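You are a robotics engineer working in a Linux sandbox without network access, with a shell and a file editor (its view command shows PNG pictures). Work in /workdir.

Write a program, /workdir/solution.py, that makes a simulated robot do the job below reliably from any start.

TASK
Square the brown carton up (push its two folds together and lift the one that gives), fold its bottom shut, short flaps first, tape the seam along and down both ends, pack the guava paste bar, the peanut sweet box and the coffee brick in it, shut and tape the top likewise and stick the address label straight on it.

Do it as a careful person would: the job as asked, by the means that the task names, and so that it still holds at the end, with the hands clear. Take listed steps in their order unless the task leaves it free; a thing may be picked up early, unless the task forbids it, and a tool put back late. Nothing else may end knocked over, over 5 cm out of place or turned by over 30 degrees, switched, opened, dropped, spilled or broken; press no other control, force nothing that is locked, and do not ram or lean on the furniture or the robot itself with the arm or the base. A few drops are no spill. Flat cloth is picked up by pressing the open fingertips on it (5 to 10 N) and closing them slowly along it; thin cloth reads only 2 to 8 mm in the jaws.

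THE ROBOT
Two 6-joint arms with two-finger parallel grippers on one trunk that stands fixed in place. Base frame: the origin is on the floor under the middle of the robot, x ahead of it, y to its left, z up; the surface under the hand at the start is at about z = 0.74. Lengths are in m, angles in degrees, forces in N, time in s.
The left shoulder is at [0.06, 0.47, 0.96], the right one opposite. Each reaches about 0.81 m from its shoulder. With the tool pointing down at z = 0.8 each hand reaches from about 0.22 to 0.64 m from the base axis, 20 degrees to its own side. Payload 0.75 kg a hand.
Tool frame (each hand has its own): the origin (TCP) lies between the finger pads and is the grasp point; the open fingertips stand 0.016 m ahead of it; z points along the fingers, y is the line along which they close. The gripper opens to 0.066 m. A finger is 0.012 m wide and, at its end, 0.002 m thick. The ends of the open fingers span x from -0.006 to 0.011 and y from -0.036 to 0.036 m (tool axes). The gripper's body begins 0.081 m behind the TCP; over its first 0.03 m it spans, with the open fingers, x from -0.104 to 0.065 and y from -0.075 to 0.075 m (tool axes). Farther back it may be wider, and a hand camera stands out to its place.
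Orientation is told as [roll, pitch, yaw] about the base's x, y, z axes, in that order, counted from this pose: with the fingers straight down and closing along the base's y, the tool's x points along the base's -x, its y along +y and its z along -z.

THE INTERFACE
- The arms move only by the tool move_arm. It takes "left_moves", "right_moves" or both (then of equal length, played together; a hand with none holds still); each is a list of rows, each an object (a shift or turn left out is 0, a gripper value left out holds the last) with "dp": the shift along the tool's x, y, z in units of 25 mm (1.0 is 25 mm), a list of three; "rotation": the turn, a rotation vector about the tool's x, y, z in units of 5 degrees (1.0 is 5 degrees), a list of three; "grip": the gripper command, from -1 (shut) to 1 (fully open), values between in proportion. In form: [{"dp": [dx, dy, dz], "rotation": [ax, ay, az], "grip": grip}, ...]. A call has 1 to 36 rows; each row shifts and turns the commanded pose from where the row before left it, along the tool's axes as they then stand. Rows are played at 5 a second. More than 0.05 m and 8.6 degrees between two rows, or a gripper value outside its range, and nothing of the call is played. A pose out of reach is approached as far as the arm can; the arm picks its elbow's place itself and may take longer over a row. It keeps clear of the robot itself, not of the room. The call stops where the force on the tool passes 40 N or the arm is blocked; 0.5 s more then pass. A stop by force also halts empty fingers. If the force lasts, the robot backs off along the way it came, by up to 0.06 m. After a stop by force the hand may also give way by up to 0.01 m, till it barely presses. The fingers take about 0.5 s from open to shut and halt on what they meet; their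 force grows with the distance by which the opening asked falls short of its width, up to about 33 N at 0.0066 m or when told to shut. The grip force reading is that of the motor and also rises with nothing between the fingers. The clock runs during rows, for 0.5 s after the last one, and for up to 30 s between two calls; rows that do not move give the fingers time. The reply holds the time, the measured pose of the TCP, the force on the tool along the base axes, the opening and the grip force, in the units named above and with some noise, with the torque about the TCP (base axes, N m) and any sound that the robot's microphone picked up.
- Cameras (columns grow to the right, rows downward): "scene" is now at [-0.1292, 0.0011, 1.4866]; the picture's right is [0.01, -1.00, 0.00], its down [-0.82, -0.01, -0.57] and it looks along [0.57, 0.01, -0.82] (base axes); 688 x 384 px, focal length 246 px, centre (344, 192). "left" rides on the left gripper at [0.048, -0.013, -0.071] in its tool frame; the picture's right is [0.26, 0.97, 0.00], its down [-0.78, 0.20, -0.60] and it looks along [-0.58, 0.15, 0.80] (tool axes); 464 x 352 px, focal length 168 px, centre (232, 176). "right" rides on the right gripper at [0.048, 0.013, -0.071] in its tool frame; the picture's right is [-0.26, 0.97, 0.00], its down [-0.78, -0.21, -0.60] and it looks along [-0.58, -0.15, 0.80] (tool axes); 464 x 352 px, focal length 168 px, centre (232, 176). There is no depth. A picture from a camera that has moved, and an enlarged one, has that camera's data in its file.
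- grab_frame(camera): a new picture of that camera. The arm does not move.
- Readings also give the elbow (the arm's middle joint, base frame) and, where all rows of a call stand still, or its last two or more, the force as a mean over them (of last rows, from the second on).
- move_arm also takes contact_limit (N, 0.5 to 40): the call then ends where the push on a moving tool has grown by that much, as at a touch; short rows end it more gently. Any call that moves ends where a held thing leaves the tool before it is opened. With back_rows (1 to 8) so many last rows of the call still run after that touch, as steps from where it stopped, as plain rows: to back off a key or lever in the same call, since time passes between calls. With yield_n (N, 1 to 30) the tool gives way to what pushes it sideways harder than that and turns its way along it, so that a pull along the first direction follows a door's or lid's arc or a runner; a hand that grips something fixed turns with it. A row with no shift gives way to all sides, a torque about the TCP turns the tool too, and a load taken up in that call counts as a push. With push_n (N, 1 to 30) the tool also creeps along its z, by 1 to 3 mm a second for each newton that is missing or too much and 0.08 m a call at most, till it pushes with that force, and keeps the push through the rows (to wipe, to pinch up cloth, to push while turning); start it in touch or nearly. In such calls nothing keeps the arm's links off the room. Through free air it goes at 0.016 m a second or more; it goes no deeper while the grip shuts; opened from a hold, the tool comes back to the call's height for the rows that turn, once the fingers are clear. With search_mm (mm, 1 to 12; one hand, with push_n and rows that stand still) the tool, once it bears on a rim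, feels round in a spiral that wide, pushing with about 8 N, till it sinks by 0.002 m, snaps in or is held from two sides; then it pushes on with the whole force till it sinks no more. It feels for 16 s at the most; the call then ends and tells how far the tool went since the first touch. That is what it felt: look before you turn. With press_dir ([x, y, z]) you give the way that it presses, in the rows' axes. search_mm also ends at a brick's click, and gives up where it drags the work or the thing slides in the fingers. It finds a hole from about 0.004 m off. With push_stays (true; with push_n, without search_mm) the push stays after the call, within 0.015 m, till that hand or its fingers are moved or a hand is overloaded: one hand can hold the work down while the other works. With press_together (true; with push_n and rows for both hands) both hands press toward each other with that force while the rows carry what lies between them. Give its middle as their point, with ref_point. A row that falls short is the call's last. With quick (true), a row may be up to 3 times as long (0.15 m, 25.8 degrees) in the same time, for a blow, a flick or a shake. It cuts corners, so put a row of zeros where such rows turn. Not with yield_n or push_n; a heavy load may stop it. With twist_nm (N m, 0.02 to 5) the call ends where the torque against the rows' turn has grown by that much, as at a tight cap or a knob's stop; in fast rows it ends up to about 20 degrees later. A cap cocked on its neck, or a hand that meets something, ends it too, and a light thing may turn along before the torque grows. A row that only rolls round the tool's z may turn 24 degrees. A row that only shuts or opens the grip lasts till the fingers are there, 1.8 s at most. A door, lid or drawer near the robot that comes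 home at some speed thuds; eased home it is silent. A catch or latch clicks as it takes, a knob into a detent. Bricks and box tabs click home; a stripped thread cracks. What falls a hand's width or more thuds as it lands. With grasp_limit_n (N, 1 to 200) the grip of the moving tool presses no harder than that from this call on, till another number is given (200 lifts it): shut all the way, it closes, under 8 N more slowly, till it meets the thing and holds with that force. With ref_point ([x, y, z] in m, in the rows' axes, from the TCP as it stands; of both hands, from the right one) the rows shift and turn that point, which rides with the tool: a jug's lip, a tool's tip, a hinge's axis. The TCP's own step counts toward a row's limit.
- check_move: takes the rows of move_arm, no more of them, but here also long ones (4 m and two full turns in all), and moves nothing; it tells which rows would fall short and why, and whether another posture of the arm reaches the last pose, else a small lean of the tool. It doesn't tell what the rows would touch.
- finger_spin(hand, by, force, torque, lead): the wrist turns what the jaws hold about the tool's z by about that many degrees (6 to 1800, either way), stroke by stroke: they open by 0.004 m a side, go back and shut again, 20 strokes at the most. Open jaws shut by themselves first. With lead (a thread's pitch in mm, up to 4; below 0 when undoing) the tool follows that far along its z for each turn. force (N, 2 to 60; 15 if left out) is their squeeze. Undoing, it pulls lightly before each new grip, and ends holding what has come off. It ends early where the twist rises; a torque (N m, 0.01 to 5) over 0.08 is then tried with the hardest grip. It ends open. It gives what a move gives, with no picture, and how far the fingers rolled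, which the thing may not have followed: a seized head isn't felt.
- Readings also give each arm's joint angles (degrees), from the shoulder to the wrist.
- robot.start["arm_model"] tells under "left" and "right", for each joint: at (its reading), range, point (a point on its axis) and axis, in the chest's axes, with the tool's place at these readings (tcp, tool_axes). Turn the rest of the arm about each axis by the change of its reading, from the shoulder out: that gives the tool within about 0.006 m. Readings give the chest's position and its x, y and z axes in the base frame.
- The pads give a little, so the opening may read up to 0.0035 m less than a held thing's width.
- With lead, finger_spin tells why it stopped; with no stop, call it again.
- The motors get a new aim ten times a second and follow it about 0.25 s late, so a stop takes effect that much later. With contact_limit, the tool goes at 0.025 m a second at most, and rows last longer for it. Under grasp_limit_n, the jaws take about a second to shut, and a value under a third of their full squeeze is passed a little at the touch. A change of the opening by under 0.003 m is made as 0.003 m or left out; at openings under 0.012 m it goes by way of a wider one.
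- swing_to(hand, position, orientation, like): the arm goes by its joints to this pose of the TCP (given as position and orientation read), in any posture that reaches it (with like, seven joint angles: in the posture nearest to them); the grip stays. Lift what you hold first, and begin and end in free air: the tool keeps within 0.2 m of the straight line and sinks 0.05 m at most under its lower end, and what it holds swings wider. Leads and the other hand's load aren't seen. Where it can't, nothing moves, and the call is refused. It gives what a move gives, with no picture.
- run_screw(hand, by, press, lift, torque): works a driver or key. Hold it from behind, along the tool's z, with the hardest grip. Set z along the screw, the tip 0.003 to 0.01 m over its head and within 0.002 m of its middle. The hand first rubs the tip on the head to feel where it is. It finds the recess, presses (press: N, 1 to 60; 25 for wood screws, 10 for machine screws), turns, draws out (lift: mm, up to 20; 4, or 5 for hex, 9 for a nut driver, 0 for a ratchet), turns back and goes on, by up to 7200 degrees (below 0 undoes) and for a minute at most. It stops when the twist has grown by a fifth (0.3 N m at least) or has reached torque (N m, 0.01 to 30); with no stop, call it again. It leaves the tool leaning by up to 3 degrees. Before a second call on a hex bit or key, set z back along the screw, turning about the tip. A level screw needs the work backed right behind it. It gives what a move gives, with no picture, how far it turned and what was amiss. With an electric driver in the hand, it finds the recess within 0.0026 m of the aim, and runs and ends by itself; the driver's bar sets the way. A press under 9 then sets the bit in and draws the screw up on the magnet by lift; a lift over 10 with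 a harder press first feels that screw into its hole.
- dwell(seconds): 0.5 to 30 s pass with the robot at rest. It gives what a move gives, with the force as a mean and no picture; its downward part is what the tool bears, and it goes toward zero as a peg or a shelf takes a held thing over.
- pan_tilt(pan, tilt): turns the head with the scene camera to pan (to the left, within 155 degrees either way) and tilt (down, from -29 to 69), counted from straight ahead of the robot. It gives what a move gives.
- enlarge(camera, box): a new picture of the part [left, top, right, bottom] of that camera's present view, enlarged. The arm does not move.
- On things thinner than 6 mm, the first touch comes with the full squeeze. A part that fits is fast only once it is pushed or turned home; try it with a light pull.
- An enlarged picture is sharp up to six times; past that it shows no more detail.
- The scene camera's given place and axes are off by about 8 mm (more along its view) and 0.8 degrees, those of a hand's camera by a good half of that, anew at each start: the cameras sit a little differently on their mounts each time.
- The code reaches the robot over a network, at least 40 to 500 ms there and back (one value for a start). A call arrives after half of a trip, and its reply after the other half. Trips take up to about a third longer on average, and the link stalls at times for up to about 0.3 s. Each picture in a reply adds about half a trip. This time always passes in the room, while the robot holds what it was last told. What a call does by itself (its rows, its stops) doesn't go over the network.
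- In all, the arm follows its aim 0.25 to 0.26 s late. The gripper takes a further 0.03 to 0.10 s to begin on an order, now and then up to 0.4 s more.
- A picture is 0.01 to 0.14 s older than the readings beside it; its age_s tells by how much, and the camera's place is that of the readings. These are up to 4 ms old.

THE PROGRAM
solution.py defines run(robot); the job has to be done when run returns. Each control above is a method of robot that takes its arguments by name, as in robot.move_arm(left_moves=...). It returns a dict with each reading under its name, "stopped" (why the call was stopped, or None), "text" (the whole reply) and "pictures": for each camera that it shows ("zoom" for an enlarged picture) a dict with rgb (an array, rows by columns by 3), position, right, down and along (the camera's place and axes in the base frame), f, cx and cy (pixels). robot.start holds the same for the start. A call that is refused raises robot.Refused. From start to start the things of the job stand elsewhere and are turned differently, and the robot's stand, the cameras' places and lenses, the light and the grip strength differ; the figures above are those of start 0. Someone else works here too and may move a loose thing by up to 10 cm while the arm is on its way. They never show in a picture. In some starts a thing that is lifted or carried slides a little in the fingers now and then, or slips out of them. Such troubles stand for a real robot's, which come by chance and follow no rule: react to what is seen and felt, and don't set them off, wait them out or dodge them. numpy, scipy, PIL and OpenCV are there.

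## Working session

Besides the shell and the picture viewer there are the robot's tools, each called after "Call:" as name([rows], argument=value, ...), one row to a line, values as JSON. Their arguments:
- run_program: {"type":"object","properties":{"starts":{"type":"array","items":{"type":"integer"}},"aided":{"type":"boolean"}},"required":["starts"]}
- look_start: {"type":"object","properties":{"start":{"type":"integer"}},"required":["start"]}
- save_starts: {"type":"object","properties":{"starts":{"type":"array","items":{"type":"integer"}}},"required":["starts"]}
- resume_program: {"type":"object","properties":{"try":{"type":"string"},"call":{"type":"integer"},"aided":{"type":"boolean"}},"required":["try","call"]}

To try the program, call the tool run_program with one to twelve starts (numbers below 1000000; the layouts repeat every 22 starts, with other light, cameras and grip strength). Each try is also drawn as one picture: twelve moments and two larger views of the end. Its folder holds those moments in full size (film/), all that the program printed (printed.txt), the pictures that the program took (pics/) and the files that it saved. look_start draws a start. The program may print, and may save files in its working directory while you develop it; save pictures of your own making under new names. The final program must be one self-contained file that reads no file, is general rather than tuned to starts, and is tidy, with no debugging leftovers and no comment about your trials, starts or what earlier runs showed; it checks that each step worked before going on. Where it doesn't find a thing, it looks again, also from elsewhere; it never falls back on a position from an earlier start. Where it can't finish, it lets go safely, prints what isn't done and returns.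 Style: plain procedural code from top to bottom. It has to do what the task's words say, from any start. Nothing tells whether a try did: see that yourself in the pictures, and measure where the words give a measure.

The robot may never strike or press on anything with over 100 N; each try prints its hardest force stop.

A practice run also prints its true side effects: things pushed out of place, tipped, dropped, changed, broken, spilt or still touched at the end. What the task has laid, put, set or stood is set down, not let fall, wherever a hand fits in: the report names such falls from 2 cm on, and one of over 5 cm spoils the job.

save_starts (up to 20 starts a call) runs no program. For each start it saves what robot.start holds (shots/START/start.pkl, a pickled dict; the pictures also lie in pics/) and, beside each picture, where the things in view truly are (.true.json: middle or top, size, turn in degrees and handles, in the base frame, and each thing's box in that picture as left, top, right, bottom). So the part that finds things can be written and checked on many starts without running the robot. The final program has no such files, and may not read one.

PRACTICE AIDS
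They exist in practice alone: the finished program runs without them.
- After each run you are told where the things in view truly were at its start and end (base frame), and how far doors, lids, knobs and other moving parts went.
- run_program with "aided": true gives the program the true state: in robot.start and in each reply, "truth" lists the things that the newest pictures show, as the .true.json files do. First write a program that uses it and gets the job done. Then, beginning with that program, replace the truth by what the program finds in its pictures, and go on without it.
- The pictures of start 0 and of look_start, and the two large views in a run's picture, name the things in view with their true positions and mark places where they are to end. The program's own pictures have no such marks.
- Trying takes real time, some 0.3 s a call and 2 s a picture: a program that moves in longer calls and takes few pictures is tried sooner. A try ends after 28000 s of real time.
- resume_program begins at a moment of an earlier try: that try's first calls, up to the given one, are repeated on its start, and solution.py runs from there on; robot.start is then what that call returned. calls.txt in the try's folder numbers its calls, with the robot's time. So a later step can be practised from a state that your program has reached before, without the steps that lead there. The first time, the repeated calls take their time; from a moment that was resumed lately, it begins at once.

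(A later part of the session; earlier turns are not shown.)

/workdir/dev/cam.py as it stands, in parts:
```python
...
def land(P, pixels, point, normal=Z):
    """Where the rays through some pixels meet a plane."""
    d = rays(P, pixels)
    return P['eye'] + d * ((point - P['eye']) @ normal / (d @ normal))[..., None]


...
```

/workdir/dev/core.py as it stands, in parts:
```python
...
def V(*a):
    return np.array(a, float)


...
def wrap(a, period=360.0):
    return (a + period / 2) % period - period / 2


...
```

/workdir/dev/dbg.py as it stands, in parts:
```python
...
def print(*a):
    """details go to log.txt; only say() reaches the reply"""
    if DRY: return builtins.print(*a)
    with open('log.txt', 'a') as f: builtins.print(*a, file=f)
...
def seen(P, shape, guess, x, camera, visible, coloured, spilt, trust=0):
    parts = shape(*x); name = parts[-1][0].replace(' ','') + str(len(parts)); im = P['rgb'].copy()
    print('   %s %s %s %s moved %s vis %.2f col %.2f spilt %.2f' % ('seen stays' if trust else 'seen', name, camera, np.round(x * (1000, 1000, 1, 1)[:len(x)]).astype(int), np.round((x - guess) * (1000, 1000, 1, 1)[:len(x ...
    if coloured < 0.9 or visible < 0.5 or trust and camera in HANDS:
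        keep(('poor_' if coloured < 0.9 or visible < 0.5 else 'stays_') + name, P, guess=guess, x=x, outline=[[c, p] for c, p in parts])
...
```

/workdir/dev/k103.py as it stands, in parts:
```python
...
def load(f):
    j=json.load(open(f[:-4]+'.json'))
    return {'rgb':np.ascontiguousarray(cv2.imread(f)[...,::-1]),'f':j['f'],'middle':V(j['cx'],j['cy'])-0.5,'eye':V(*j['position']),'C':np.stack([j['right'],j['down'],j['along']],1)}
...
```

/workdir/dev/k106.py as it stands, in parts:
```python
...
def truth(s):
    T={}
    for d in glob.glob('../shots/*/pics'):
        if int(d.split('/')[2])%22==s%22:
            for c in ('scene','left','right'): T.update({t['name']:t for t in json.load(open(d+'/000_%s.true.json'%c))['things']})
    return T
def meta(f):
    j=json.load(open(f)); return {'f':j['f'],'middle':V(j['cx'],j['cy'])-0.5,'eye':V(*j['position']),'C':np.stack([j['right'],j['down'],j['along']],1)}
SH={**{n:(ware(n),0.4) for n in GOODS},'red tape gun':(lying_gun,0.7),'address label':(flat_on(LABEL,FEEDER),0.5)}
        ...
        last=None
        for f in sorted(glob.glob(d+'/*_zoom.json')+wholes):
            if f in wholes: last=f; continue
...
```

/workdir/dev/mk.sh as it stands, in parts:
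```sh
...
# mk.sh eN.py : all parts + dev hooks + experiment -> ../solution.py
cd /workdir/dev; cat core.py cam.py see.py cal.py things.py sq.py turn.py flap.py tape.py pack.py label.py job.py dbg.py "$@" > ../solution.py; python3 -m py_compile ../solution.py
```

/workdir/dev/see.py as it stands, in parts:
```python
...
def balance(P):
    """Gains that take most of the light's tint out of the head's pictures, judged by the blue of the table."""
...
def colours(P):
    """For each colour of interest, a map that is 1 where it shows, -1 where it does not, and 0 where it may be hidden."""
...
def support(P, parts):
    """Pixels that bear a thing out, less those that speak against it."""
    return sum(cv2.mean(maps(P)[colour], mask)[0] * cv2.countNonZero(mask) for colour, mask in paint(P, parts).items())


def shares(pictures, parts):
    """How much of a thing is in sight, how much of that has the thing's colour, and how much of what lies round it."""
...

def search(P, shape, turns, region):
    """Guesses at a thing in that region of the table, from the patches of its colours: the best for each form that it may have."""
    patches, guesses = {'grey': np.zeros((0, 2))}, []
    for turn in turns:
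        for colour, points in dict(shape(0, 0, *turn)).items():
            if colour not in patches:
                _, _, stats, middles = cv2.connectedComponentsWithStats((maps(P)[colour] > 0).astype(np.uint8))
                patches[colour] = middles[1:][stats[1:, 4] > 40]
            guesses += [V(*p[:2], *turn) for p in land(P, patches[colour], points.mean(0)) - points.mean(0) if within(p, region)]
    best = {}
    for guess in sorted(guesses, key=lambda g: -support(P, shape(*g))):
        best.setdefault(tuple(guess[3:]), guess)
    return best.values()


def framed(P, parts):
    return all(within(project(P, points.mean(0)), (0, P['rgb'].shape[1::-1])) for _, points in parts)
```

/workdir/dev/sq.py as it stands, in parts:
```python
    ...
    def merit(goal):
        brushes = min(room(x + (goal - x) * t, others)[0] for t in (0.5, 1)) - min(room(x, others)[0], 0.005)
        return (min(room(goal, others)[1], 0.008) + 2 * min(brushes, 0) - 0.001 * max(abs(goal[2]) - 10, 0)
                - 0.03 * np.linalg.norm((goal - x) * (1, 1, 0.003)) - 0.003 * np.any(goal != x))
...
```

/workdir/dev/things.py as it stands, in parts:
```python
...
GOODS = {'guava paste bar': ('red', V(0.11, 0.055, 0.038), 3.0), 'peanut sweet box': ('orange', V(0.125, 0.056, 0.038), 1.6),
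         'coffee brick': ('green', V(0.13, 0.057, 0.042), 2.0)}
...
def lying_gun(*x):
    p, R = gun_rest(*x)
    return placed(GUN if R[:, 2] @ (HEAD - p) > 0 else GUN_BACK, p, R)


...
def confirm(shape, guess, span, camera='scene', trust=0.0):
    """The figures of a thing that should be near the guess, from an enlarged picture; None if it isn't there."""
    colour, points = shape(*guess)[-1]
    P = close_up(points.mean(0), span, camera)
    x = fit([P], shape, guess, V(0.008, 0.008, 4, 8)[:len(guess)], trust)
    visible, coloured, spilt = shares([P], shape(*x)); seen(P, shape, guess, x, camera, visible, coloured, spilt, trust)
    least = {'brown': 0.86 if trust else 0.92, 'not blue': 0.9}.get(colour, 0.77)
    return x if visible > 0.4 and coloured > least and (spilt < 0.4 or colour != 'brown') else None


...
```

View /tmp/m.png

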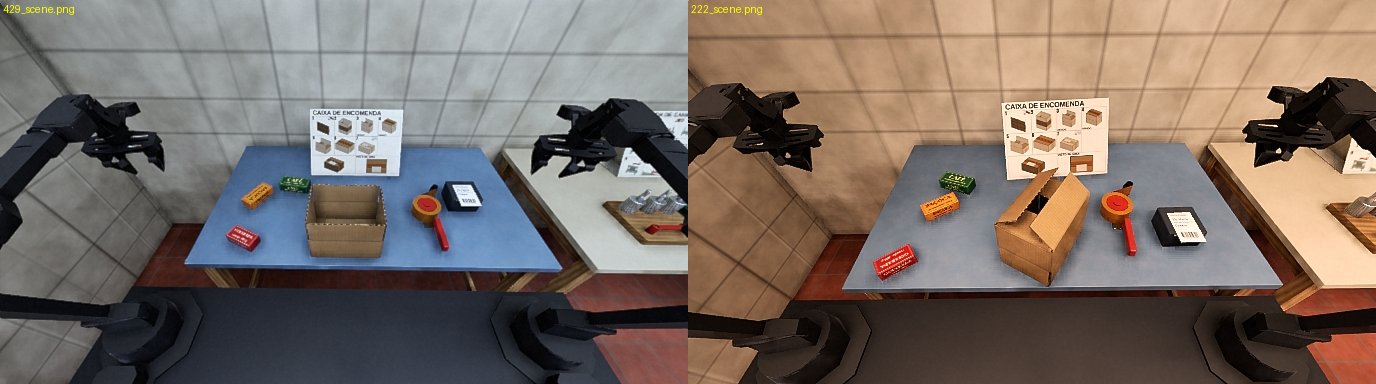

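```bash
cd /workdir/dev; python3 - <<'E'
s=open('see.py').read()
old=s[s.index("def search("):s.index("def framed(")]
new='''def merit(P, parts):
    """The support for a thing, which counts for little where its colours go on round it, as those of the floor would."""
    return support(P, parts) * max(1 - 2 * shares([P], parts)[2], 0)


'''+old.replace("-support(P, shape(*g))","-merit(P, shape(*g))")
open('see.py','w').write(s.replace(old,new))
s=open('things.py').read()
s=s.replace("(spilt < 0.4 or colour != 'brown')","(spilt < 0.4 or colour == 'not blue')")
open('things.py','w').write(s)
E
grep -n "find(\|search(\|confirm(\|shares(\|stays(\|maps(" *.py | grep -v "^k[0-9]\|^x[0-9]\|^e[0-9_]\|^dbg"
cat > k108.py <<'E'
"""search on recorded whole pictures: is the first guess the true thing?"""
exec(open('k106.py').read().split("\nif __name__")[0])
from multiprocessing import Pool
import time
cv2.setNumThreads(1)
O=pickle.load(open('/tmp/zooms.pkl','rb'))
TT={k:truth(k) for k in range(22)}
LEFT,RIGHT=((0.26,0),(0.85,0.65)),((0.26,-0.65),(0.85,0))
HOW={**{n:(range(0,180,15),LEFT) for n in GOODS},'red tape gun':([(y,r) for y in range(-180,180,10) for r in range(0,360,90)],((0.3,-0.58),(0.82,0.12))),'address label':(range(-90,90,15),RIGHT)}
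def one(s):
    o=O[s]; g=balance(load(o['first'])); out=[]; T=TT[s%22]
    for n,(shape,_) in SH.items():
        t=T[n]; x=V(*t['centre'][:2],wrap(t['yaw']+90,180) if 'label' in n else t['yaw'])
        f=o['things'][n][2] if n in o['things'] else o['first']
        P={**load(f),'gains':g}; t0=time.time()
        G=list(search(P,shape,[np.atleast_1d(k) for k in HOW[n][0]],HOW[n][1]))
        out.append((s,n,f,x,G,[(support(P,shape(*k)),*shares([P],shape(*k))) for k in G],time.time()-t0))
    return out
if __name__=='__main__':
    R=Pool(2).map(one,sorted(O)); pickle.dump(R,open('/tmp/r108.pkl','wb'))
    for n in SH:
        L=[l for r in R for l in r if l[1]==n]; ok=[l for l in L if l[4] and np.linalg.norm(l[4][0][:2]-l[3][:2])<0.03 and not l[4][0][3:].any()]
        print(n,len(L),'right',len(ok),'spilt',np.percentile([l[5][0][3] for l in ok],(50,95,100)),'time %.1f'%max(l[6] for l in L))
        if 'gun' in n: print('  runner-up merit ratio',np.percentile([l[5][1][0]*(1-2*l[5][1][3])/l[5][0][0]/(1-2*l[5][0][3]) for l in ok],(50,95,100)))
        for l in L:
            if not any(l is k for k in ok): print('   ',l[0],l[2][8:],l[3],l[4][:2],np.array(l[5][:2]))
E
time python3 k108.py
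```

```text
core.py:244:            row = re.search(r'row (\d+)', why)
dry.py:69:def find(what,*a):
dry.py:72:def stays(shape,x,*a): return x
dry.py:73:def confirm(shape,x,*a): return None if caller().name=='confirm' and traceback.extract_stack()[-2].name=='peel_label' else x
dry.py:79:def search(*a): return [V(0.42,0,0)]
final.py:15:    m=re.search(r"; (?:e>0.04 and |x is None or )?"+HOOK+r"\(", line)
flap.py:21:    carton_stays()
flap.py:57:    carton_stays()
flap.py:96:    carton_stays()
label.py:27:    x = find('label', flat_on(LABEL, FEEDER), range(-60, 61, 15), -1, 0.5)
label.py:33:    stays(flat_on(LABEL, FEEDER), x, 0.5)
label.py:39:    if confirm(flat_on(LABEL, FEEDER), x, 0.5) is not None:
label.py:48:    x = confirm(flat_on(LABEL, c[2]), V(*c[:2], yaw), 0.5); x is None or tell('label', (x - V(*c[:2], yaw)) * (1000, 1000, 1)); snap('label',c,0.4)
label.py:68:    carton_stays()
marg.py:8:        m=re.search(r'seen( stays)? (\w+) (\w+) .*vis (\S+) col (\S+) spilt (\S+)',l)
pack.py:32:    stays(ware(name), x, 0.4, 'left')
pack.py:58:    x = stays(ware(name), x, 0.6, 'left')
pack.py:98:    carton_stays()
pack.py:116:    share = np.mean(sample(P, maps(P)[colour] * lit, floor) > 0); tell('inside', share)
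see.py:52:def maps(P):
see.py:60:    return sum(cv2.mean(maps(P)[colour], mask)[0] * cv2.countNonZero(mask) for colour, mask in paint(P, parts).items())
see.py:63:def shares(pictures, parts):
see.py:68:            inside.append(maps(P)[colour][mask > 0])
see.py:69:            around.append(maps(P)[colour][cv2.dilate(mask, np.ones((25, 25))) > cv2.dilate(mask, np.ones((9, 9)))])
see.py:92:    return support(P, parts) * max(1 - 2 * shares([P], parts)[2], 0)
see.py:95:def search(P, shape, turns, region):
see.py:101:                _, _, stats, middles = cv2.connectedComponentsWithStats((maps(P)[colour] > 0).astype(np.uint8))
sq.py:45:    stays(tube, start, 0.9, trust=400)
sq.py:75:    return find('carton', tube, [(yaw, angle) for yaw in range(-45, 46, 15) for angle in (2, 30, 60, 90)], 0, 0.9)
sq.py:95:    stays(tube, x, 0.9, trust=400)
tape.py:44:    x = fit(pictures, shape, np.zeros(6), V(0.005, 0.002, 0.005, 2, 4, 2), trust=100); tell('gun', x * ([1000] * 3 + [1] * 3), shares(pictures, shape(*x))); fitted(pictures, shape(*x))
tape.py:45:    require(holds_gun() and shares(pictures, shape(*x))[1] > 0.65, 'the tape gun is not in the hand')
tape.py:72:    x = stays(lying_gun, x, 0.6, 'right')
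tape.py:168:    x = stays(lambda *y: lying_gun(*y, roll), x, 0.6, 'right')
tape.py:203:    carton_stays()
tape.py:215:    x = confirm(carton(S['rim'], 90, 90, 90), S['carton'], 0.8, trust=40)
tape.py:244:    carton_stays()
things.py:56:def confirm(shape, guess, span, camera='scene', trust=0.0):
things.py:61:    visible, coloured, spilt = shares([P], shape(*x)); seen(P, shape, guess, x, camera, visible, coloured, spilt, trust)
things.py:66:def find(what, shape, turns, side, span, region=None):
things.py:78:            maps(P)['orange'][cv2.dilate(paint(P, standing(*S['carton']))['brown'], np.ones((13, 13))) > 0] = 0
things.py:79:        for guess in search(P, shape, [np.atleast_1d(turn) for turn in turns], region):
things.py:80:            x = confirm(shape, guess, span, camera)
things.py:81:            x = x if x is None else confirm(shape, x, span, camera)
things.py:89:    return find(name, ware(name), range(0, 180, 15), 1, 0.4)
things.py:95:    x = find('tape gun', lying_gun, turns, -1, 0.7, ((0.3, -0.58), (0.82, 0.12)))
things.py:110:    x = confirm(standing, S['carton'], 0.8)
things.py:112:        x = find('carton', standing, [(S['carton'][2] + turn, shut) for turn in range(-45, 46, 15) for shut in (0, 52, 90)], 0, 0.8)
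things.py:119:def stays(shape, x, span, camera='scene', trust=40):
things.py:121:    again = confirm(shape, x, span, camera, trust)
things.py:123:        again = confirm(lambda *y: [('not blue', points) for _, points in shape(*y)], x, span, camera, trust)
things.py:130:def carton_stays():
things.py:131:    stays(standing, S['carton'], 0.8, trust=400)
turn.py:24:    stays(tube, x, 0.8, trust=400)
turn.py:79:        carton_stays()
turn.py:106:    carton_stays()
guava paste bar 107 right 103 spilt [0.   0.04 0.09] time 0.1
    50 135_start50/pics/447_scene.png [ 0.32  0.36 90.  ] [] []
    1001 145_start1001/pics/007_scene.png [  0.35   0.32 -57.  ] [array([  0.38,   0.33, 120.  ])] [[565.     0.88   0.99   0.  ]]
    2011 146_start2011/pics/007_scene.png [  0.42   0.5  121.  ] [array([  0.44,   0.53, 120.  ])] [[504.     0.85   0.98   0.02]]
    3009 151_start3009/pics/000_scene.png [   0.39    0.34 -101.  ] [array([ 0.41,  0.36, 75.  ])] [[874.     0.89   0.98   0.  ]]
peanut sweet box 107 right 103 spilt [0. 0. 0.] time 0.0
    50 135_start50/pics/447_scene.png [ 0.41  0.41 96.  ] [] []
    1001 145_start1001/pics/007_scene.png [ 0.45  0.33 97.  ] [array([  0.48,   0.34, 105.  ])] [[322.     0.89   0.79   0.  ]]
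    2011 146_start2011/pics/007_scene.png [  0.41   0.35 125.  ] [array([  0.43,   0.38, 135.  ])] [[321.     0.84   0.78   0.  ]]
    3009 151_start3009/pics/000_scene.png [   0.53    0.37 -174.  ] [array([ 0.55,  0.39, 15.  ])] [[469.     0.96   0.8    0.  ]]
coffee brick 107 right 101 spilt [0. 0. 0.] time 0.0
    10 168_start10/pics/007_scene.png [ 0.61  0.37 27.  ] [array([ 0.64,  0.37, 30.  ])] [[286.     0.87   0.9    0.  ]]
    47 145_start47/pics/057_scene.png [0.68 0.3  1.  ] [array([0.64, 0.29, 0.  ])] [[253.     0.82   0.79   0.  ]]
    50 135_start50/pics/447_scene.png [ 0.54  0.37 62.  ] [array([0.51, 0.01, 0.  ])] [[139.     0.29   0.86   0.  ]]
    1001 145_start1001/pics/007_scene.png [  0.56   0.36 -80.  ] [array([  0.6 ,   0.37, 105.  ])] [[451.     0.87   0.95   0.  ]]
    2011 146_start2011/pics/007_scene.png [0.62 0.36 2.  ] [array([0.65, 0.39, 0.  ])] [[258.     0.89   0.8    0.  ]]
    3009 151_start3009/pics/000_scene.png [  0.68   0.25 118.  ] [array([ 0.69,  0.31, 30.  ])] [[64.    0.59  0.58  0.08]]
red tape gun 107 right 102 spilt [0.   0.01 0.02] time 1.2
  runner-up merit ratio [0.41 0.51 0.54]
    10 168_start10/pics/051_scene.png [ 0.38 -0.27 -6.  ] [array([  0.41,  -0.29, -10.  ,   0.  ]), array([  0.41,  -0.29,   0.  , 270.  ])] [[730.     0.95   0.87   0.  ]
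 [284.     0.88   0.66   0.04]]
    16 171_start16/pics/051_scene.png [ 0.52 -0.26  5.  ] [array([ 0.54, -0.28,  0.  ,  0.  ]), array([  0.54,  -0.28,  10.  , 270.  ])] [[564.     0.92   0.82   0.  ]
 [255.     0.87   0.65   0.02]]
    17 171_start17/pics/051_scene.png [ 0.54 -0.3  -8.  ] [array([  0.55,  -0.32, -10.  ,   0.  ]), array([  0.56,  -0.32,   0.  , 270.  ])] [[780.     0.97   0.87   0.01]
 [223.     0.91   0.62   0.05]]
    3009 151_start3009/pics/050_scene.png [ 0.54 -0.3  -8.  ] [array([  0.56,  -0.28, -10.  ,   0.  ]), array([  0.57,  -0.28,   0.  , 270.  ])] [[955.     0.97   0.88   0.01]
 [273.     0.91   0.62   0.07]]
    6001 173_start6001/pics/051_scene.png [ 0.54 -0.3  -8.  ] [array([  0.56,  -0.32, -10.  ,   0.  ]), array([  0.57,  -0.32,   0.  , 270.  ])] [[710.     0.96   0.88   0.01]
 [235.     0.89   0.64   0.04]]
address label 107 right 101 spilt [0. 0. 0.] time 0.1
    10 168_start10/pics/007_scene.png [ 0.6  -0.43  0.  ] [array([ 0.63, -0.46,  0.  ])] [[359.   1.   1.   0.]]
    12 169_start12/pics/000_scene.png [ 0.48 -0.45  5.  ] [array([  0.59,  -0.04, -90.  ])] [[-37.     0.83   0.45   0.1 ]]
    17 171_start17/pics/007_scene.png [  0.65  -0.49 -32.  ] [array([  0.67,  -0.52, -30.  ])] [[434.     0.99   0.98   0.  ]]
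    6001 173_start6001/pics/651_scene.png [  0.65  -0.49 -32.  ] [array([  0.69,  -0.52, -30.  ])] [[384.     0.99   1.     0.  ]]
    6005 173_start6005/pics/007_scene.png [ 0.57 -0.48  0.  ] [array([ 0.55, -0.49,  0.  ])] [[414.     0.96   0.98   0.  ]]
    6010 173_start6010/pics/707_scene.png [ 0.53 -0.43  0.  ] [array([ 0.5 , -0.41,  0.  ])] [[392.     0.92   0.98   0.  ]]
real	0m59.958s
user	1m48.050s
sys	0m4.533s
```

```bash
cd /workdir/dev; cat > k109.py <<'E'
exec(open('k108.py').read().split("\nif __name__")[0])
import re,collections
def show(tag,P,shape,turns,region,n=3):
    G=list(search(P,shape,[np.atleast_1d(k) for k in turns],region))
    print(tag,*['%s m%.0f s%.2f'%(g,merit(P,shape(*g)),shares([P],shape(*g))[2]) for g in G[:n]])
    return G
for s,f,n in ((6005,'429','guava paste bar'),(6011,'222','red tape gun'),(6011,'222','address label')):
    d='../runs/173_start%d/pics/'%s
    for g in (balance(load(O[s]['first'])),1):
        P={**load(d+f+'_scene.png'),'gains':g}; show('%d %s %s'%(s,n,g),P,SH[n][0],*HOW[n])
def load2(f):
    j=json.load(open(f[:-4]+'.json')); return {'rgb':np.ascontiguousarray(cv2.imread(f)[...,::-1]),'f':j['f'],'middle':V(*j['middle']),'eye':V(*j['eye']),'C':V(*j['C'])}
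for f in sorted(glob.glob('../runs/1[67]?_start*/*dropped.png')):
    d=os.path.dirname(f); w=[k for k in sorted(glob.glob(d+'/pics/*_scene.json')) if abs(json.load(open(k))['along'][2]+0.707)<0.03]
    if not w: continue
    P={**load2(f),'gains':balance(load(w[0][:-5]+'.png'))}
    t=json.load(open(f[:-4]+'.json'))['truth'].get('red tape gun',{})
    G=show('%s f%.0f'%(d[8:],P['f']),P,lying_gun,*HOW['red tape gun'],n=2)
    S0=sorted(G,key=lambda g:-support(P,lying_gun(*g)))
    if G and S0[0][3]!=G[0][3]: print('     ORDER differs from support',S0[0])
mx=collections.defaultdict(list)
for f in glob.glob('../runs/1[4-7]?_start*/log.txt'):
    for l in open(f):
        m=re.search(r'seen( stays)? (\w+) (\w+) .*vis (\S+) col (\S+) spilt (\S+)',l)
        if m and float(m[5])>0.77 and float(m[4])>0.4: mx[(m[1] or '',m[2],m[3])].append((float(m[6]),f[8:22]))
for k,v in sorted(mx.items()): print(k,len(v),sorted(v)[-3:])
E
python3 k109.py
```

```text
6005 guava paste bar [1.09 1.   0.91] [ 0.39  0.36 60.  ] m435 s0.00
6005 guava paste bar 1 [ 0.39  0.36 60.  ] m361 s0.00
6011 red tape gun [0.89 1.01 1.11] [  0.49  -0.31 -10.     0.  ] m686 s0.01 [  0.51  -0.32   0.   270.  ] m214 s0.05 [  0.75  -0.2    0.   180.  ] m100 s0.08
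6011 red tape gun 1 [  0.5   -0.31 -10.     0.  ] m781 s0.01 [  0.34  -0.24 140.   180.  ] m631 s0.20 [   0.31   -0.35 -160.    270.  ] m479 s0.24
6011 address label [0.89 1.01 1.11] [ 0.41 -0.49  0.  ] m680 s0.00
6011 address label 1 [  0.38  -0.45 -90.  ] m0 s0.62
167_start0 f724 [  0.58  -0.34 170.   180.  ] m2572 s0.10 [   0.59   -0.41 -160.    270.  ] m849 s0.08
167_start1 f724 [ 0.45 -0.34 10.    0.  ] m5501 s0.07 [  0.44  -0.33  20.   270.  ] m2303 s0.15
167_start2 f723 [  0.39  -0.24 -30.     0.  ] m6172 s0.06 [  0.39  -0.26 -30.    90.  ] m2178 s0.10
167_start3 f718 [  0.6   -0.34 170.   180.  ] m3685 s0.05 [  0.62  -0.34 150.     0.  ] m1200 s0.09
167_start4 f710 [  0.43  -0.19  40.   270.  ] m7157 s0.05 [ 0.43 -0.19 30.    0.  ] m2201 s0.16
167_start5 f729 [  0.55  -0.38 170.   180.  ] m4603 s0.05 [   0.55   -0.42 -180.    270.  ] m111 s0.17
167_start6 f717 [  0.48   0.04  60.   180.  ] m4515 s0.03 [ 0.49  0.03 50.   90.  ] m488 s0.12
167_start7 f726 [ 0.42 -0.31 10.    0.  ] m7754 s0.01 [  0.41  -0.31  20.   270.  ] m2324 s0.17
168_start0 f724 [  0.73  -0.35 160.   270.  ] m2213 s0.00 [  0.71  -0.34 160.    90.  ] m1024 s0.06
168_start10 f715 [  0.47  -0.19 -30.   180.  ] m4167 s0.07 [  0.82  -0.01 100.    90.  ] m360 s0.10
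168_start11 f728 [  0.4   -0.18 -30.    90.  ] m4828 s0.06 [  0.41  -0.19 -30.   270.  ] m3685 s0.10
168_start3 f718 [   0.77   -0.4  -140.    180.  ] m4291 s0.04 [   0.78   -0.39 -160.      0.  ] m2634 s0.04
168_start4 f710 [  0.49   0.02  10.   180.  ] m5478 s0.02 [  0.47   0.03  10.   270.  ] m1162 s0.02
168_start6 f717 [  0.37  -0.25 -30.     0.  ] m4973 s0.07 [  0.36  -0.26 -30.    90.  ] m2132 s0.09
168_start8 f718 [ 0.74  0.08 90.   90.  ] m1022 s0.10 [  0.73  -0.07  10.   180.  ] m347 s0.17
168_start9 f724 [  0.68  -0.37 160.   270.  ] m2158 s0.00 [  0.67  -0.36 160.    90.  ] m883 s0.07
169_start0 f724 [   0.61   -0.41 -180.    180.  ] m1008 s0.10 [  0.62  -0.42 160.     0.  ] m562 s0.06
169_start10 f715 [  0.47  -0.15   0.   180.  ] m3443 s0.07 [  0.81  -0.01 100.    90.  ] m225 s0.11
169_start11 f728 [  0.57  -0.23 160.    90.  ] m217 s0.02 [  0.58  -0.24 160.   270.  ] m190 s0.04
169_start12 f712 [  0.82   0.08 100.    90.  ] m726 s0.16 [  0.65   0.08   0.   180.  ] m312 s0.11
169_start3 f718 [  0.65  -0.34 170.   180.  ] m4791 s0.04 [  0.66  -0.35 150.     0.  ] m847 s0.10
169_start4 f710 [  0.46  -0.1  -20.   180.  ] m3751 s0.07 [  0.46  -0.08 -20.    90.  ] m1410 s0.09
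169_start8 f718 [ 0.74  0.08 90.   90.  ] m661 s0.09 [   0.79   -0.04 -100.    180.  ] m226 s0.10
169_start9 f723 [  0.69  -0.28 140.     0.  ] m2682 s0.02 [  0.71   0.05 -90.   270.  ] m570 s0.22
171_start11 f729 [  0.68   0.03  30.   180.  ] m651 s0.09 [ 0.62  0.09 70.   90.  ] m310 s0.07
171_start12 f712 [ 0.73 -0.14 50.   90.  ] m369 s0.06 [  0.75  -0.04 160.   180.  ] m-45 s0.07
171_start13 f725 [ 0.4  -0.26  0.    0.  ] m6968 s0.04 [  0.4   -0.27  10.   270.  ] m2035 s0.18
171_start14 f722 [  0.73  -0.17 -90.   180.  ] m1536 s0.05 [ 0.78  0.03 80.   90.  ] m1284 s0.14
     ORDER differs from support [ 0.78  0.03 80.   90.  ]
171_start15 f735 [   0.6    -0.33 -170.    180.  ] m4139 s0.07 [  0.61  -0.31 160.     0.  ] m1051 s0.09
171_start16 f720 [  0.74   0.03  20.   180.  ] m93 s0.11 [ 0.72  0.   60.   90.  ] m-253 s0.05
171_start17 f727 [  0.64  -0.45 160.    90.  ] m1174 s0.08 [  0.63  -0.46 160.     0.  ] m746 s0.06
171_start8 f718 [  0.49  -0.05   0.   180.  ] m4324 s0.03 [ 0.74  0.08 90.   90.  ] m1082 s0.11
('', 'brown1', 'left') 1 [(0.21, '145_start1014/')]
('', 'brown1', 'right') 2 [(0.0, '145_start1014/'), (0.0, '145_start1014/')]
('', 'brown1', 'scene') 428 [(0.13, '145_start1015/'), (0.66, '145_start1014/'), (0.72, '145_start1014/')]
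('', 'brown5', 'left') 16 [(0.27, '168_start4/log'), (0.28, '168_start4/log'), (0.29, '168_start4/log')]
('', 'brown5', 'scene') 807 [(0.81, '148_start1012/'), (0.81, '148_start1012/'), (0.81, '148_start1012/')]
('', 'green1', 'scene') 164 [(0.0, '171_start17/lo'), (0.0, '171_start8/log'), (0.0, '171_start8/log')]
('', 'orange1', 'scene') 156 [(0.0, '171_start8/log'), (0.0, '171_start8/log'), (0.01, '171_start12/lo')]
('', 'red1', 'left') 4 [(0.0, '145_start61/lo'), (0.58, '145_start61/lo'), (0.84, '145_start61/lo')]
('', 'red1', 'scene') 152 [(0.7, '145_start61/lo'), (0.72, '145_start61/lo'), (0.73, '145_start61/lo')]
('', 'red3', 'right') 138 [(0.66, '167_start3/log'), (0.72, '168_start3/log'), (0.76, '168_start3/log')]
('', 'red3', 'scene') 538 [(0.13, '168_start4/log'), (0.16, '171_start17/lo'), (0.17, '171_start17/lo')]
('', 'red4', 'right') 151 [(0.75, '168_start3/log'), (0.77, '168_start3/log'), (0.79, '168_start3/log')]
('', 'red4', 'scene') 80 [(0.37, '171_start14/lo'), (0.37, '171_start14/lo'), (0.38, '171_start14/lo')]
('', 'white1', 'scene') 64 [(0.32, '152_start3010/'), (0.8, '145_start1014/'), (0.8, '145_start1014/')]
(' stays', 'brown1', 'scene') 161 [(0.1, '167_start7/log'), (0.11, '145_start1015/'), (0.12, '145_start1002/')]
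(' stays', 'brown5', 'scene') 556 [(0.59, '148_start1012/'), (0.59, '148_start1012/'), (0.59, '148_start1012/')]
(' stays', 'green1', 'left') 23 [(0.0, '152_start3005/'), (0.0, '152_start3010/'), (0.0, '152_start3010/')]
(' stays', 'notblue1', 'left') 3 [(0.0, '145_start1003/'), (0.0, '145_start1016/'), (0.0, '152_start3005/')]
(' stays', 'notblue3', 'right') 3 [(0.04, '169_start12/lo'), (0.19, '168_start10/lo'), (0.24, '168_start10/lo')]
(' stays', 'orange1', 'left') 16 [(0.01, '145_start47/lo'), (0.01, '145_start58/lo'), (0.02, '145_start1001/')]
(' stays', 'red1', 'left') 18 [(0.32, '145_start1012/'), (0.44, '152_start3005/'), (0.65, '145_start61/lo')]
(' stays', 'red3', 'right') 115 [(0.1, '171_start12/lo'), (0.1, '171_start13/lo'), (0.17, '168_start6/log')]
(' stays', 'red4', 'right') 22 [(0.0, '171_start8/log'), (0.0, '171_start8/log'), (0.0, '171_start8/log')]
(' stays', 'white1', 'scene') 16 [(0.2, '152_start3003/'), (0.34, '152_start3010/'), (0.8, '145_start1014/')]
```

```bash
cd /workdir/dev; cat label.py; grep -h "white1" ../runs/152_start3010/log.txt ../runs/152_start3003/log.txt; grep "red1 left" ../runs/152_start3005/log.txt ../runs/145_start1012/log.txt; ls ../runs/152_start3010/*.png ../runs/152_start3005/*red1*.png
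```

```text
# ---------------------------------------------------------------- the label

PEELING, LAYING = V(0, 0, 0, -90, 0, 90), V(0, 0, 0, 50, 0, 90)


def label_pose(c, yaw, skew, e, z, slant):
    """The right hand's fingertips, e from the near end of a label at c and z over it, when the label slants down from them."""
    point = c + (e - 0.057) * along(yaw) - 0.012 * along(yaw + 90) + z * Z
    return tip(point, rot(Z, yaw) @ rot(Y, slant) @ rot(Z, skew) @ frame(X, Z))


def label_place():
    """The middle and turn that the label is to have: on the carton's right flap, along the seam."""
    m, yaw = carton_place()
    return m - 0.042 * along(yaw) + (UPRIGHT + 0.002) * Z, yaw - 90


def peel_label():
    """Pinch the label's free end and peel it off its feeder."""
    def spare(skew):
        poses = [label_pose(c, x[2], skew, *w) for w in ((-0.03, 0.04, 18), (0.013, 0.006, 18), (0.033, 0.1, 28), (0.033, 0.17, 25))]
        return min(min(margin('right', pose, PEELING), abs(joints('right', pose, PEELING)[4]) - 10) for pose in poses) - 0.2 * abs(skew - 50)
    def at(*w):
        return label_pose(c, x[2], skew, *w)
    x = find('label', flat_on(LABEL, FEEDER), range(-60, 61, 15), -1, 0.5)
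    c = V(*x[:2], FEEDER)
    skew = max(range(25, 76, 5), key=spare); tell('skew', skew, spare(skew))
    swing('right', back(at(0, 0.03, 18), 0.06), PEELING)
    go('right', back(at(0.013, 0.006, 18), 0.05), grip=0.1, speed=0.05)
    arrive('right')
    stays(flat_on(LABEL, FEEDER), x, 0.5)
    go('right', at(0.013, 0.006, 18), speed=0.04, hold=1)
    grip('right', -1, grasp_limit_n=200); sh('shut','right'); snap('pinch',c,0.35)
    S['taken']['right'], S['skew'] = (S['goal']['right'], S['q']['right']), skew
    go('right', [at(*w) for w in ((0.015, 0.02, 22), (0.022, 0.04, 27), (0.033, 0.065, 28), (0.033, 0.1, 28))], speed=0.04)
    go('right', at(0.033, 0.17, 25), speed=0.08); snap('peeled',c+0.1*Z,0.4)
    if confirm(flat_on(LABEL, FEEDER), x, 0.5) is not None:
        del S['taken']['right']
        raise Trouble('the label is still on its feeder')


def label_on_carton():
    """The middle and turn of the label that lies on the carton."""
    find_carton()
    c, yaw = label_place()
    x = confirm(flat_on(LABEL, c[2]), V(*c[:2], yaw), 0.5); x is None or tell('label', (x - V(*c[:2], yaw)) * (1000, 1000, 1)); snap('label',c,0.4)
    require(x is not None and np.linalg.norm(x[:2] - c[:2]) < 0.04, 'the label is not on the carton')
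    require(abs(x[2] - yaw) < 10, 'the label does not lie straight')
    return V(*x[:2], c[2]), x[2]


def lay_label():
    """Set the label's far end on the carton, lower the rest after it, and hold it down while the gluey fingers let go."""
    def at(*w):
        return label_pose(c, yaw, S['skew'], *w)
    def anchor(z):
        return poke(c + 0.02 * along(yaw) + z * Z, yaw - 80, 50)
    if 'right' not in S['taken']:
        carry(LABELLING)
        peel_label()
    find_carton()
    c, yaw = label_place()
    glide({'right': joints('right', at(0.03, 0.13, 25), LAYING)})
    go('right', at(0.03, 0.09, 25), speed=0.05)
    arrive('right'); snap('over',c+0.05*Z,0.4)
    carton_stays()
    for a, slant in ((48, 30), (42, 30), (36, 28), (28, 26), (20, 24), (12, 22), (6, 22)):
        go('right', at(0.114 - 0.1 * np.cos(np.radians(a)), 0.1 * np.sin(np.radians(a)), slant), speed=0.03, hold=1)
    swing('left', back(anchor(0.06), 0.1)); snap('down',c,0.4)
    go('left', anchor(0.03), grip=0)
    learn('left')
    go('left', anchor(0.004), speed=0.04, push=-5 * Z)
    press('left', 8); sh('anchored',*HANDS); snap('anchored',c,0.4)
    grip('right', -0.4)
    del S['taken']['right']
    go('right', back(S['goal']['right'], 0.04), speed=0.02); sh('off',*HANDS); snap('off',c,0.4)
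    shift('right', 0.13 * Z)
    go('left', anchor(0.04), speed=0.05, push=0 * Z)
    withdraw()


def press_label():
    """Dab the label down from end to end."""
    def fingers(e, z):
        return poke(c + e * along(yaw) + z * Z, yaw, 12)
    c, yaw = label_on_carton()
    swing('right', fingers(0.048, 0.1))
    go('right', fingers(0.048, 0.02), grip=0.3)
    arrive('right')
    for e in np.linspace(0.048, -0.048, 8):
        go('right', fingers(e, 0.014), speed=0.05)
        go('right', fingers(e, 0), speed=0.04, push=-7 * Z, hold=2); e>0.04 and sh('dab','right')
        go('right', fingers(e, 0.016), push=0 * Z)
    withdraw()
    label_on_carton()
   seen white1 scene [ 553 -485  -31] moved [ 2 -1 -1] vis 0.97 col 1.00 spilt 0.28
   seen white1 scene [ 553 -485  -31] moved [0 0 0] vis 0.97 col 1.00 spilt 0.32
   seen stays white1 scene [ 553 -485  -30] moved [0 0 0] vis 0.98 col 1.00 spilt 0.34
   seen white1 scene [ 564 -472  -39] moved [11 12 -8] vis 0.04 col 0.33 spilt 0.02
   seen white1 scene [426 -76 -24] moved [4 4 0] vis 0.99 col 0.99 spilt 0.00
   seen white1 scene [426 -76 -24] moved [2 4 0] vis 0.99 col 0.99 spilt 0.00
   seen white1 scene [ 643 -428  -10] moved [2 0 5] vis 0.96 col 1.00 spilt 0.10
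   seen white1 scene [ 644 -429  -10] moved [0 0 0] vis 0.96 col 1.00 spilt 0.05
   seen stays white1 scene [ 644 -429  -10] moved [0 0 0] vis 0.97 col 1.00 spilt 0.20
   seen white1 scene [ 631 -388  -17] moved [-12  41  -7] vis 0.03 col 0.20 spilt 0.00
   seen white1 scene [429 -71 -23] moved [6 8 0] vis 0.99 col 1.00 spilt 0.00
   seen white1 scene [429 -71 -23] moved [6 8 0] vis 0.99 col 1.00 spilt 0.00
../runs/152_start3005/log.txt:   seen stays red1 left [306 401  86] moved [-3 -1  0] vis 0.95 col 0.99 spilt 0.44
../runs/145_start1012/log.txt:   seen stays red1 left [310 353   1] moved [-1  0 -1] vis 0.53 col 0.97 spilt 0.32
../runs/152_start3005/s10_stays_red1.png
../runs/152_start3010/film.png
../runs/152_start3010/s01_table.png
../runs/152_start3010/s02_stand.png
../runs/152_start3010/s03_stays_red3.png
../runs/152_start3010/s04_fit.png
../runs/152_start3010/s05_fit.png
../runs/152_start3010/s06_taped.png
../runs/152_start3010/s07_far.png
../runs/152_start3010/s08_caged.png
../runs/152_start3010/s09_flipped.png
../runs/152_start3010/s10_poor_red1.png
../runs/152_start3010/s11_entry.png
../runs/152_start3010/s12_entry2.png
../runs/152_start3010/s13_inside.png
../runs/152_start3010/s14_stays_orange1.png
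../runs/152_start3010/s15_trouble.png
../runs/152_start3010/s16_inside.png
../runs/152_start3010/s17_stays_orange1.png
../runs/152_start3010/s18_entry.png
../runs/152_start3010/s19_entry2.png
../runs/152_start3010/s20_inside.png
../runs/152_start3010/s21_stays_green1.png
../runs/152_start3010/s22_stays_green1.png
../runs/152_start3010/s23_entry.png
../runs/152_start3010/s24_entry2.png
../runs/152_start3010/s25_inside.png
../runs/152_start3010/s26_stays_red3.png
../runs/152_start3010/s27_fit.png
../runs/152_start3010/s28_fit.png
../runs/152_start3010/s29_taped.png
../runs/152_start3010/s30_far.png
../runs/152_start3010/s31_pinch.png
../runs/152_start3010/s32_peeled.png
../runs/152_start3010/s33_poor_white1.png
../runs/152_start3010/s34_over.png
../runs/152_start3010/s35_down.png
../runs/152_start3010/s36_anchored.png
../runs/152_start3010/s37_off.png
../runs/152_start3010/s38_label.png
../runs/152_start3010/s39_label.png
```

```bash
cd /workdir/dev; cat > k110.py <<'E'
"""old against new brown on recorded zooms of the carton"""
exec(open('k107.py').read().split("\nif __name__")[0])
def one(s):
    o=O[s]; g=balance(load(o['first'])); out=[]
    for f in sorted(glob.glob(o['dir']+'/*_zoom.json')):
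        M=meta(f)
        if M['eye'][2]<1.45: continue
        c=land(M,V(344,192),V(0,0,0.82)); w=688*np.linalg.norm(c-M['eye'])/M['f']
        if not(0.72<w<0.98 and c[0]<0.6): continue
        out.append(f)
    res=[]
    for f in out[::max(1,len(out)//6)]:
        A=load(f[:-5]+'.png'); a=old.colours(A)['brown']; b=colours({**A,'gains':g})['brown']
        n,lab,st,_=cv2.connectedComponentsWithStats(((a>0)|(b>0)).astype(np.uint8)); k=1+np.argmax(st[1:,4]) if n>1 else 0
        hull=np.zeros(a.shape,np.uint8); cv2.fillConvexPoly(hull,cv2.convexHull(cv2.findNonZero((lab==k).astype(np.uint8))),1); m=hull>0
        res.append((s,f,g,*[((v[m]>0).sum()/np.count_nonzero(v[m]),np.count_nonzero(v[m])/m.sum()) for v in (a,b)]))
    return res
if __name__=='__main__':
    L=[l for r in Pool(2).map(one,sorted(O)) for l in r]; d=np.array([np.subtract(l[4],l[3]) for l in L]); print(len(L),np.percentile(d,(0,1,5,50,95,99,100),axis=0).T.round(3))
    for k in (0,1):
        for i in np.argsort(d[:,k])[:6]: print(L[i][0],L[i][1][8:],L[i][2],np.array(L[i][3:]).ravel())
E
time python3 k110.py
```

```text
726 [[-0.17 -0.01 -0.   -0.    0.01  0.01  0.06]
 [-0.04 -0.01 -0.    0.    0.01  0.04  0.08]]
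1014 145_start1014/pics/048_zoom.json [0.97 0.98 1.05] [0.7  0.93 0.53 0.88]
5004 161_start5004/pics/185_zoom.json [0.97 0.99 1.04] [0.99 0.84 0.97 0.85]
2012 147_start2012/pics/210_zoom.json [0.95 0.99 1.05] [0.96 0.86 0.94 0.86]
47 145_start47/pics/485_zoom.json [0.93 1.   1.07] [0.9  0.85 0.88 0.9 ]
11 169_start11/pics/316_zoom.json [0.96 0.99 1.05] [0.98 0.86 0.97 0.86]
1014 145_start1014/pics/136_zoom.json [0.97 0.98 1.05] [0.98 0.91 0.96 0.92]
1014 145_start1014/pics/048_zoom.json [0.97 0.98 1.05] [0.7  0.93 0.53 0.88]
6011 173_start6011/pics/109_zoom.json [0.89 1.01 1.11] [0.94 0.9  1.   0.88]
1013 145_start1013/pics/185_zoom.json [1.05 0.99 0.96] [0.88 0.86 0.89 0.85]
1004 145_start1004/pics/334_zoom.json [1.04 0.99 0.97] [0.98 0.78 0.98 0.77]
45 137_start45/pics/439_zoom.json [1.03 0.99 0.97] [0.99 0.76 0.99 0.75]
3002 151_start3002/pics/345_zoom.json [1.04 0.99 0.97] [0.99 0.91 0.99 0.9 ]
real	0m20.311s
user	0m30.805s
sys	0m6.106s
```

```bash
cd /workdir/dev; ls -d ../runs/*_start1014; grep -h "brown1" ../runs/*_start1014/log.txt | head -30; cat > k111.py <<'E'
exec(open('k107.py').read().split("\nif __name__")[0])
ims=[]
for s,f in ((1014,'../runs/145_start1014/pics/048_zoom.png'),(1014,O[1014]['first'])):
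    g=balance(load(O[s]['first'])); A=load(f); B={**A,'gains':g}
    ims.append(np.hstack([A['rgb'][...,::-1],*[np.repeat((127+127*m['brown'])[...,None],3,2).astype(np.uint8) for m in (old.colours(A),colours(B))]]))
cv2.imwrite('/tmp/m.png',cv2.resize(np.vstack(ims),None,fx=0.7,fy=0.7,interpolation=cv2.INTER_AREA))
E
python3 k111.py
```

```text
../runs/145_start1014
   seen brown1 scene [399 824  -3  95] moved [ 61 243 -18   5] vis 1.00 col 1.00 spilt 0.72
   seen brown1 scene [307 841 -91 127] moved [ -17  251 -106   37] vis 1.00 col 1.00 spilt 0.66
   seen brown1 left [ 435   95 -102   53] moved [  4 -69 -57  23] vis 0.97 col 0.92 spilt 0.21
   seen brown1 right [353 132   7 -50] moved [ 18 113 -38 -52] vis 0.99 col 1.00 spilt 0.00
   seen brown1 right [353 133   7 -49] moved [0 0 0 0] vis 0.99 col 1.00 spilt 0.00
   seen stays brown1 scene [352 131   8 -49] moved [-1 -2  0  0] vis 0.97 col 0.99 spilt 0.03
   seen brown1 scene [396  12   1  92] moved [ 7 -6  1  2] vis 0.95 col 1.00 spilt 0.04
   seen brown1 scene [396  11   1  92] moved [0 0 0 0] vis 0.95 col 1.00 spilt 0.04
   seen brown1 scene [396  13   1  91] moved [ 8 -5  1  1] vis 0.95 col 1.00 spilt 0.04
   seen brown1 scene [396  12   1  92] moved [ 0 -1  0  0] vis 0.95 col 1.00 spilt 0.04
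   seen stays brown1 scene [397  13   1  91] moved [1 1 0 0] vis 0.96 col 1.00 spilt 0.04
```

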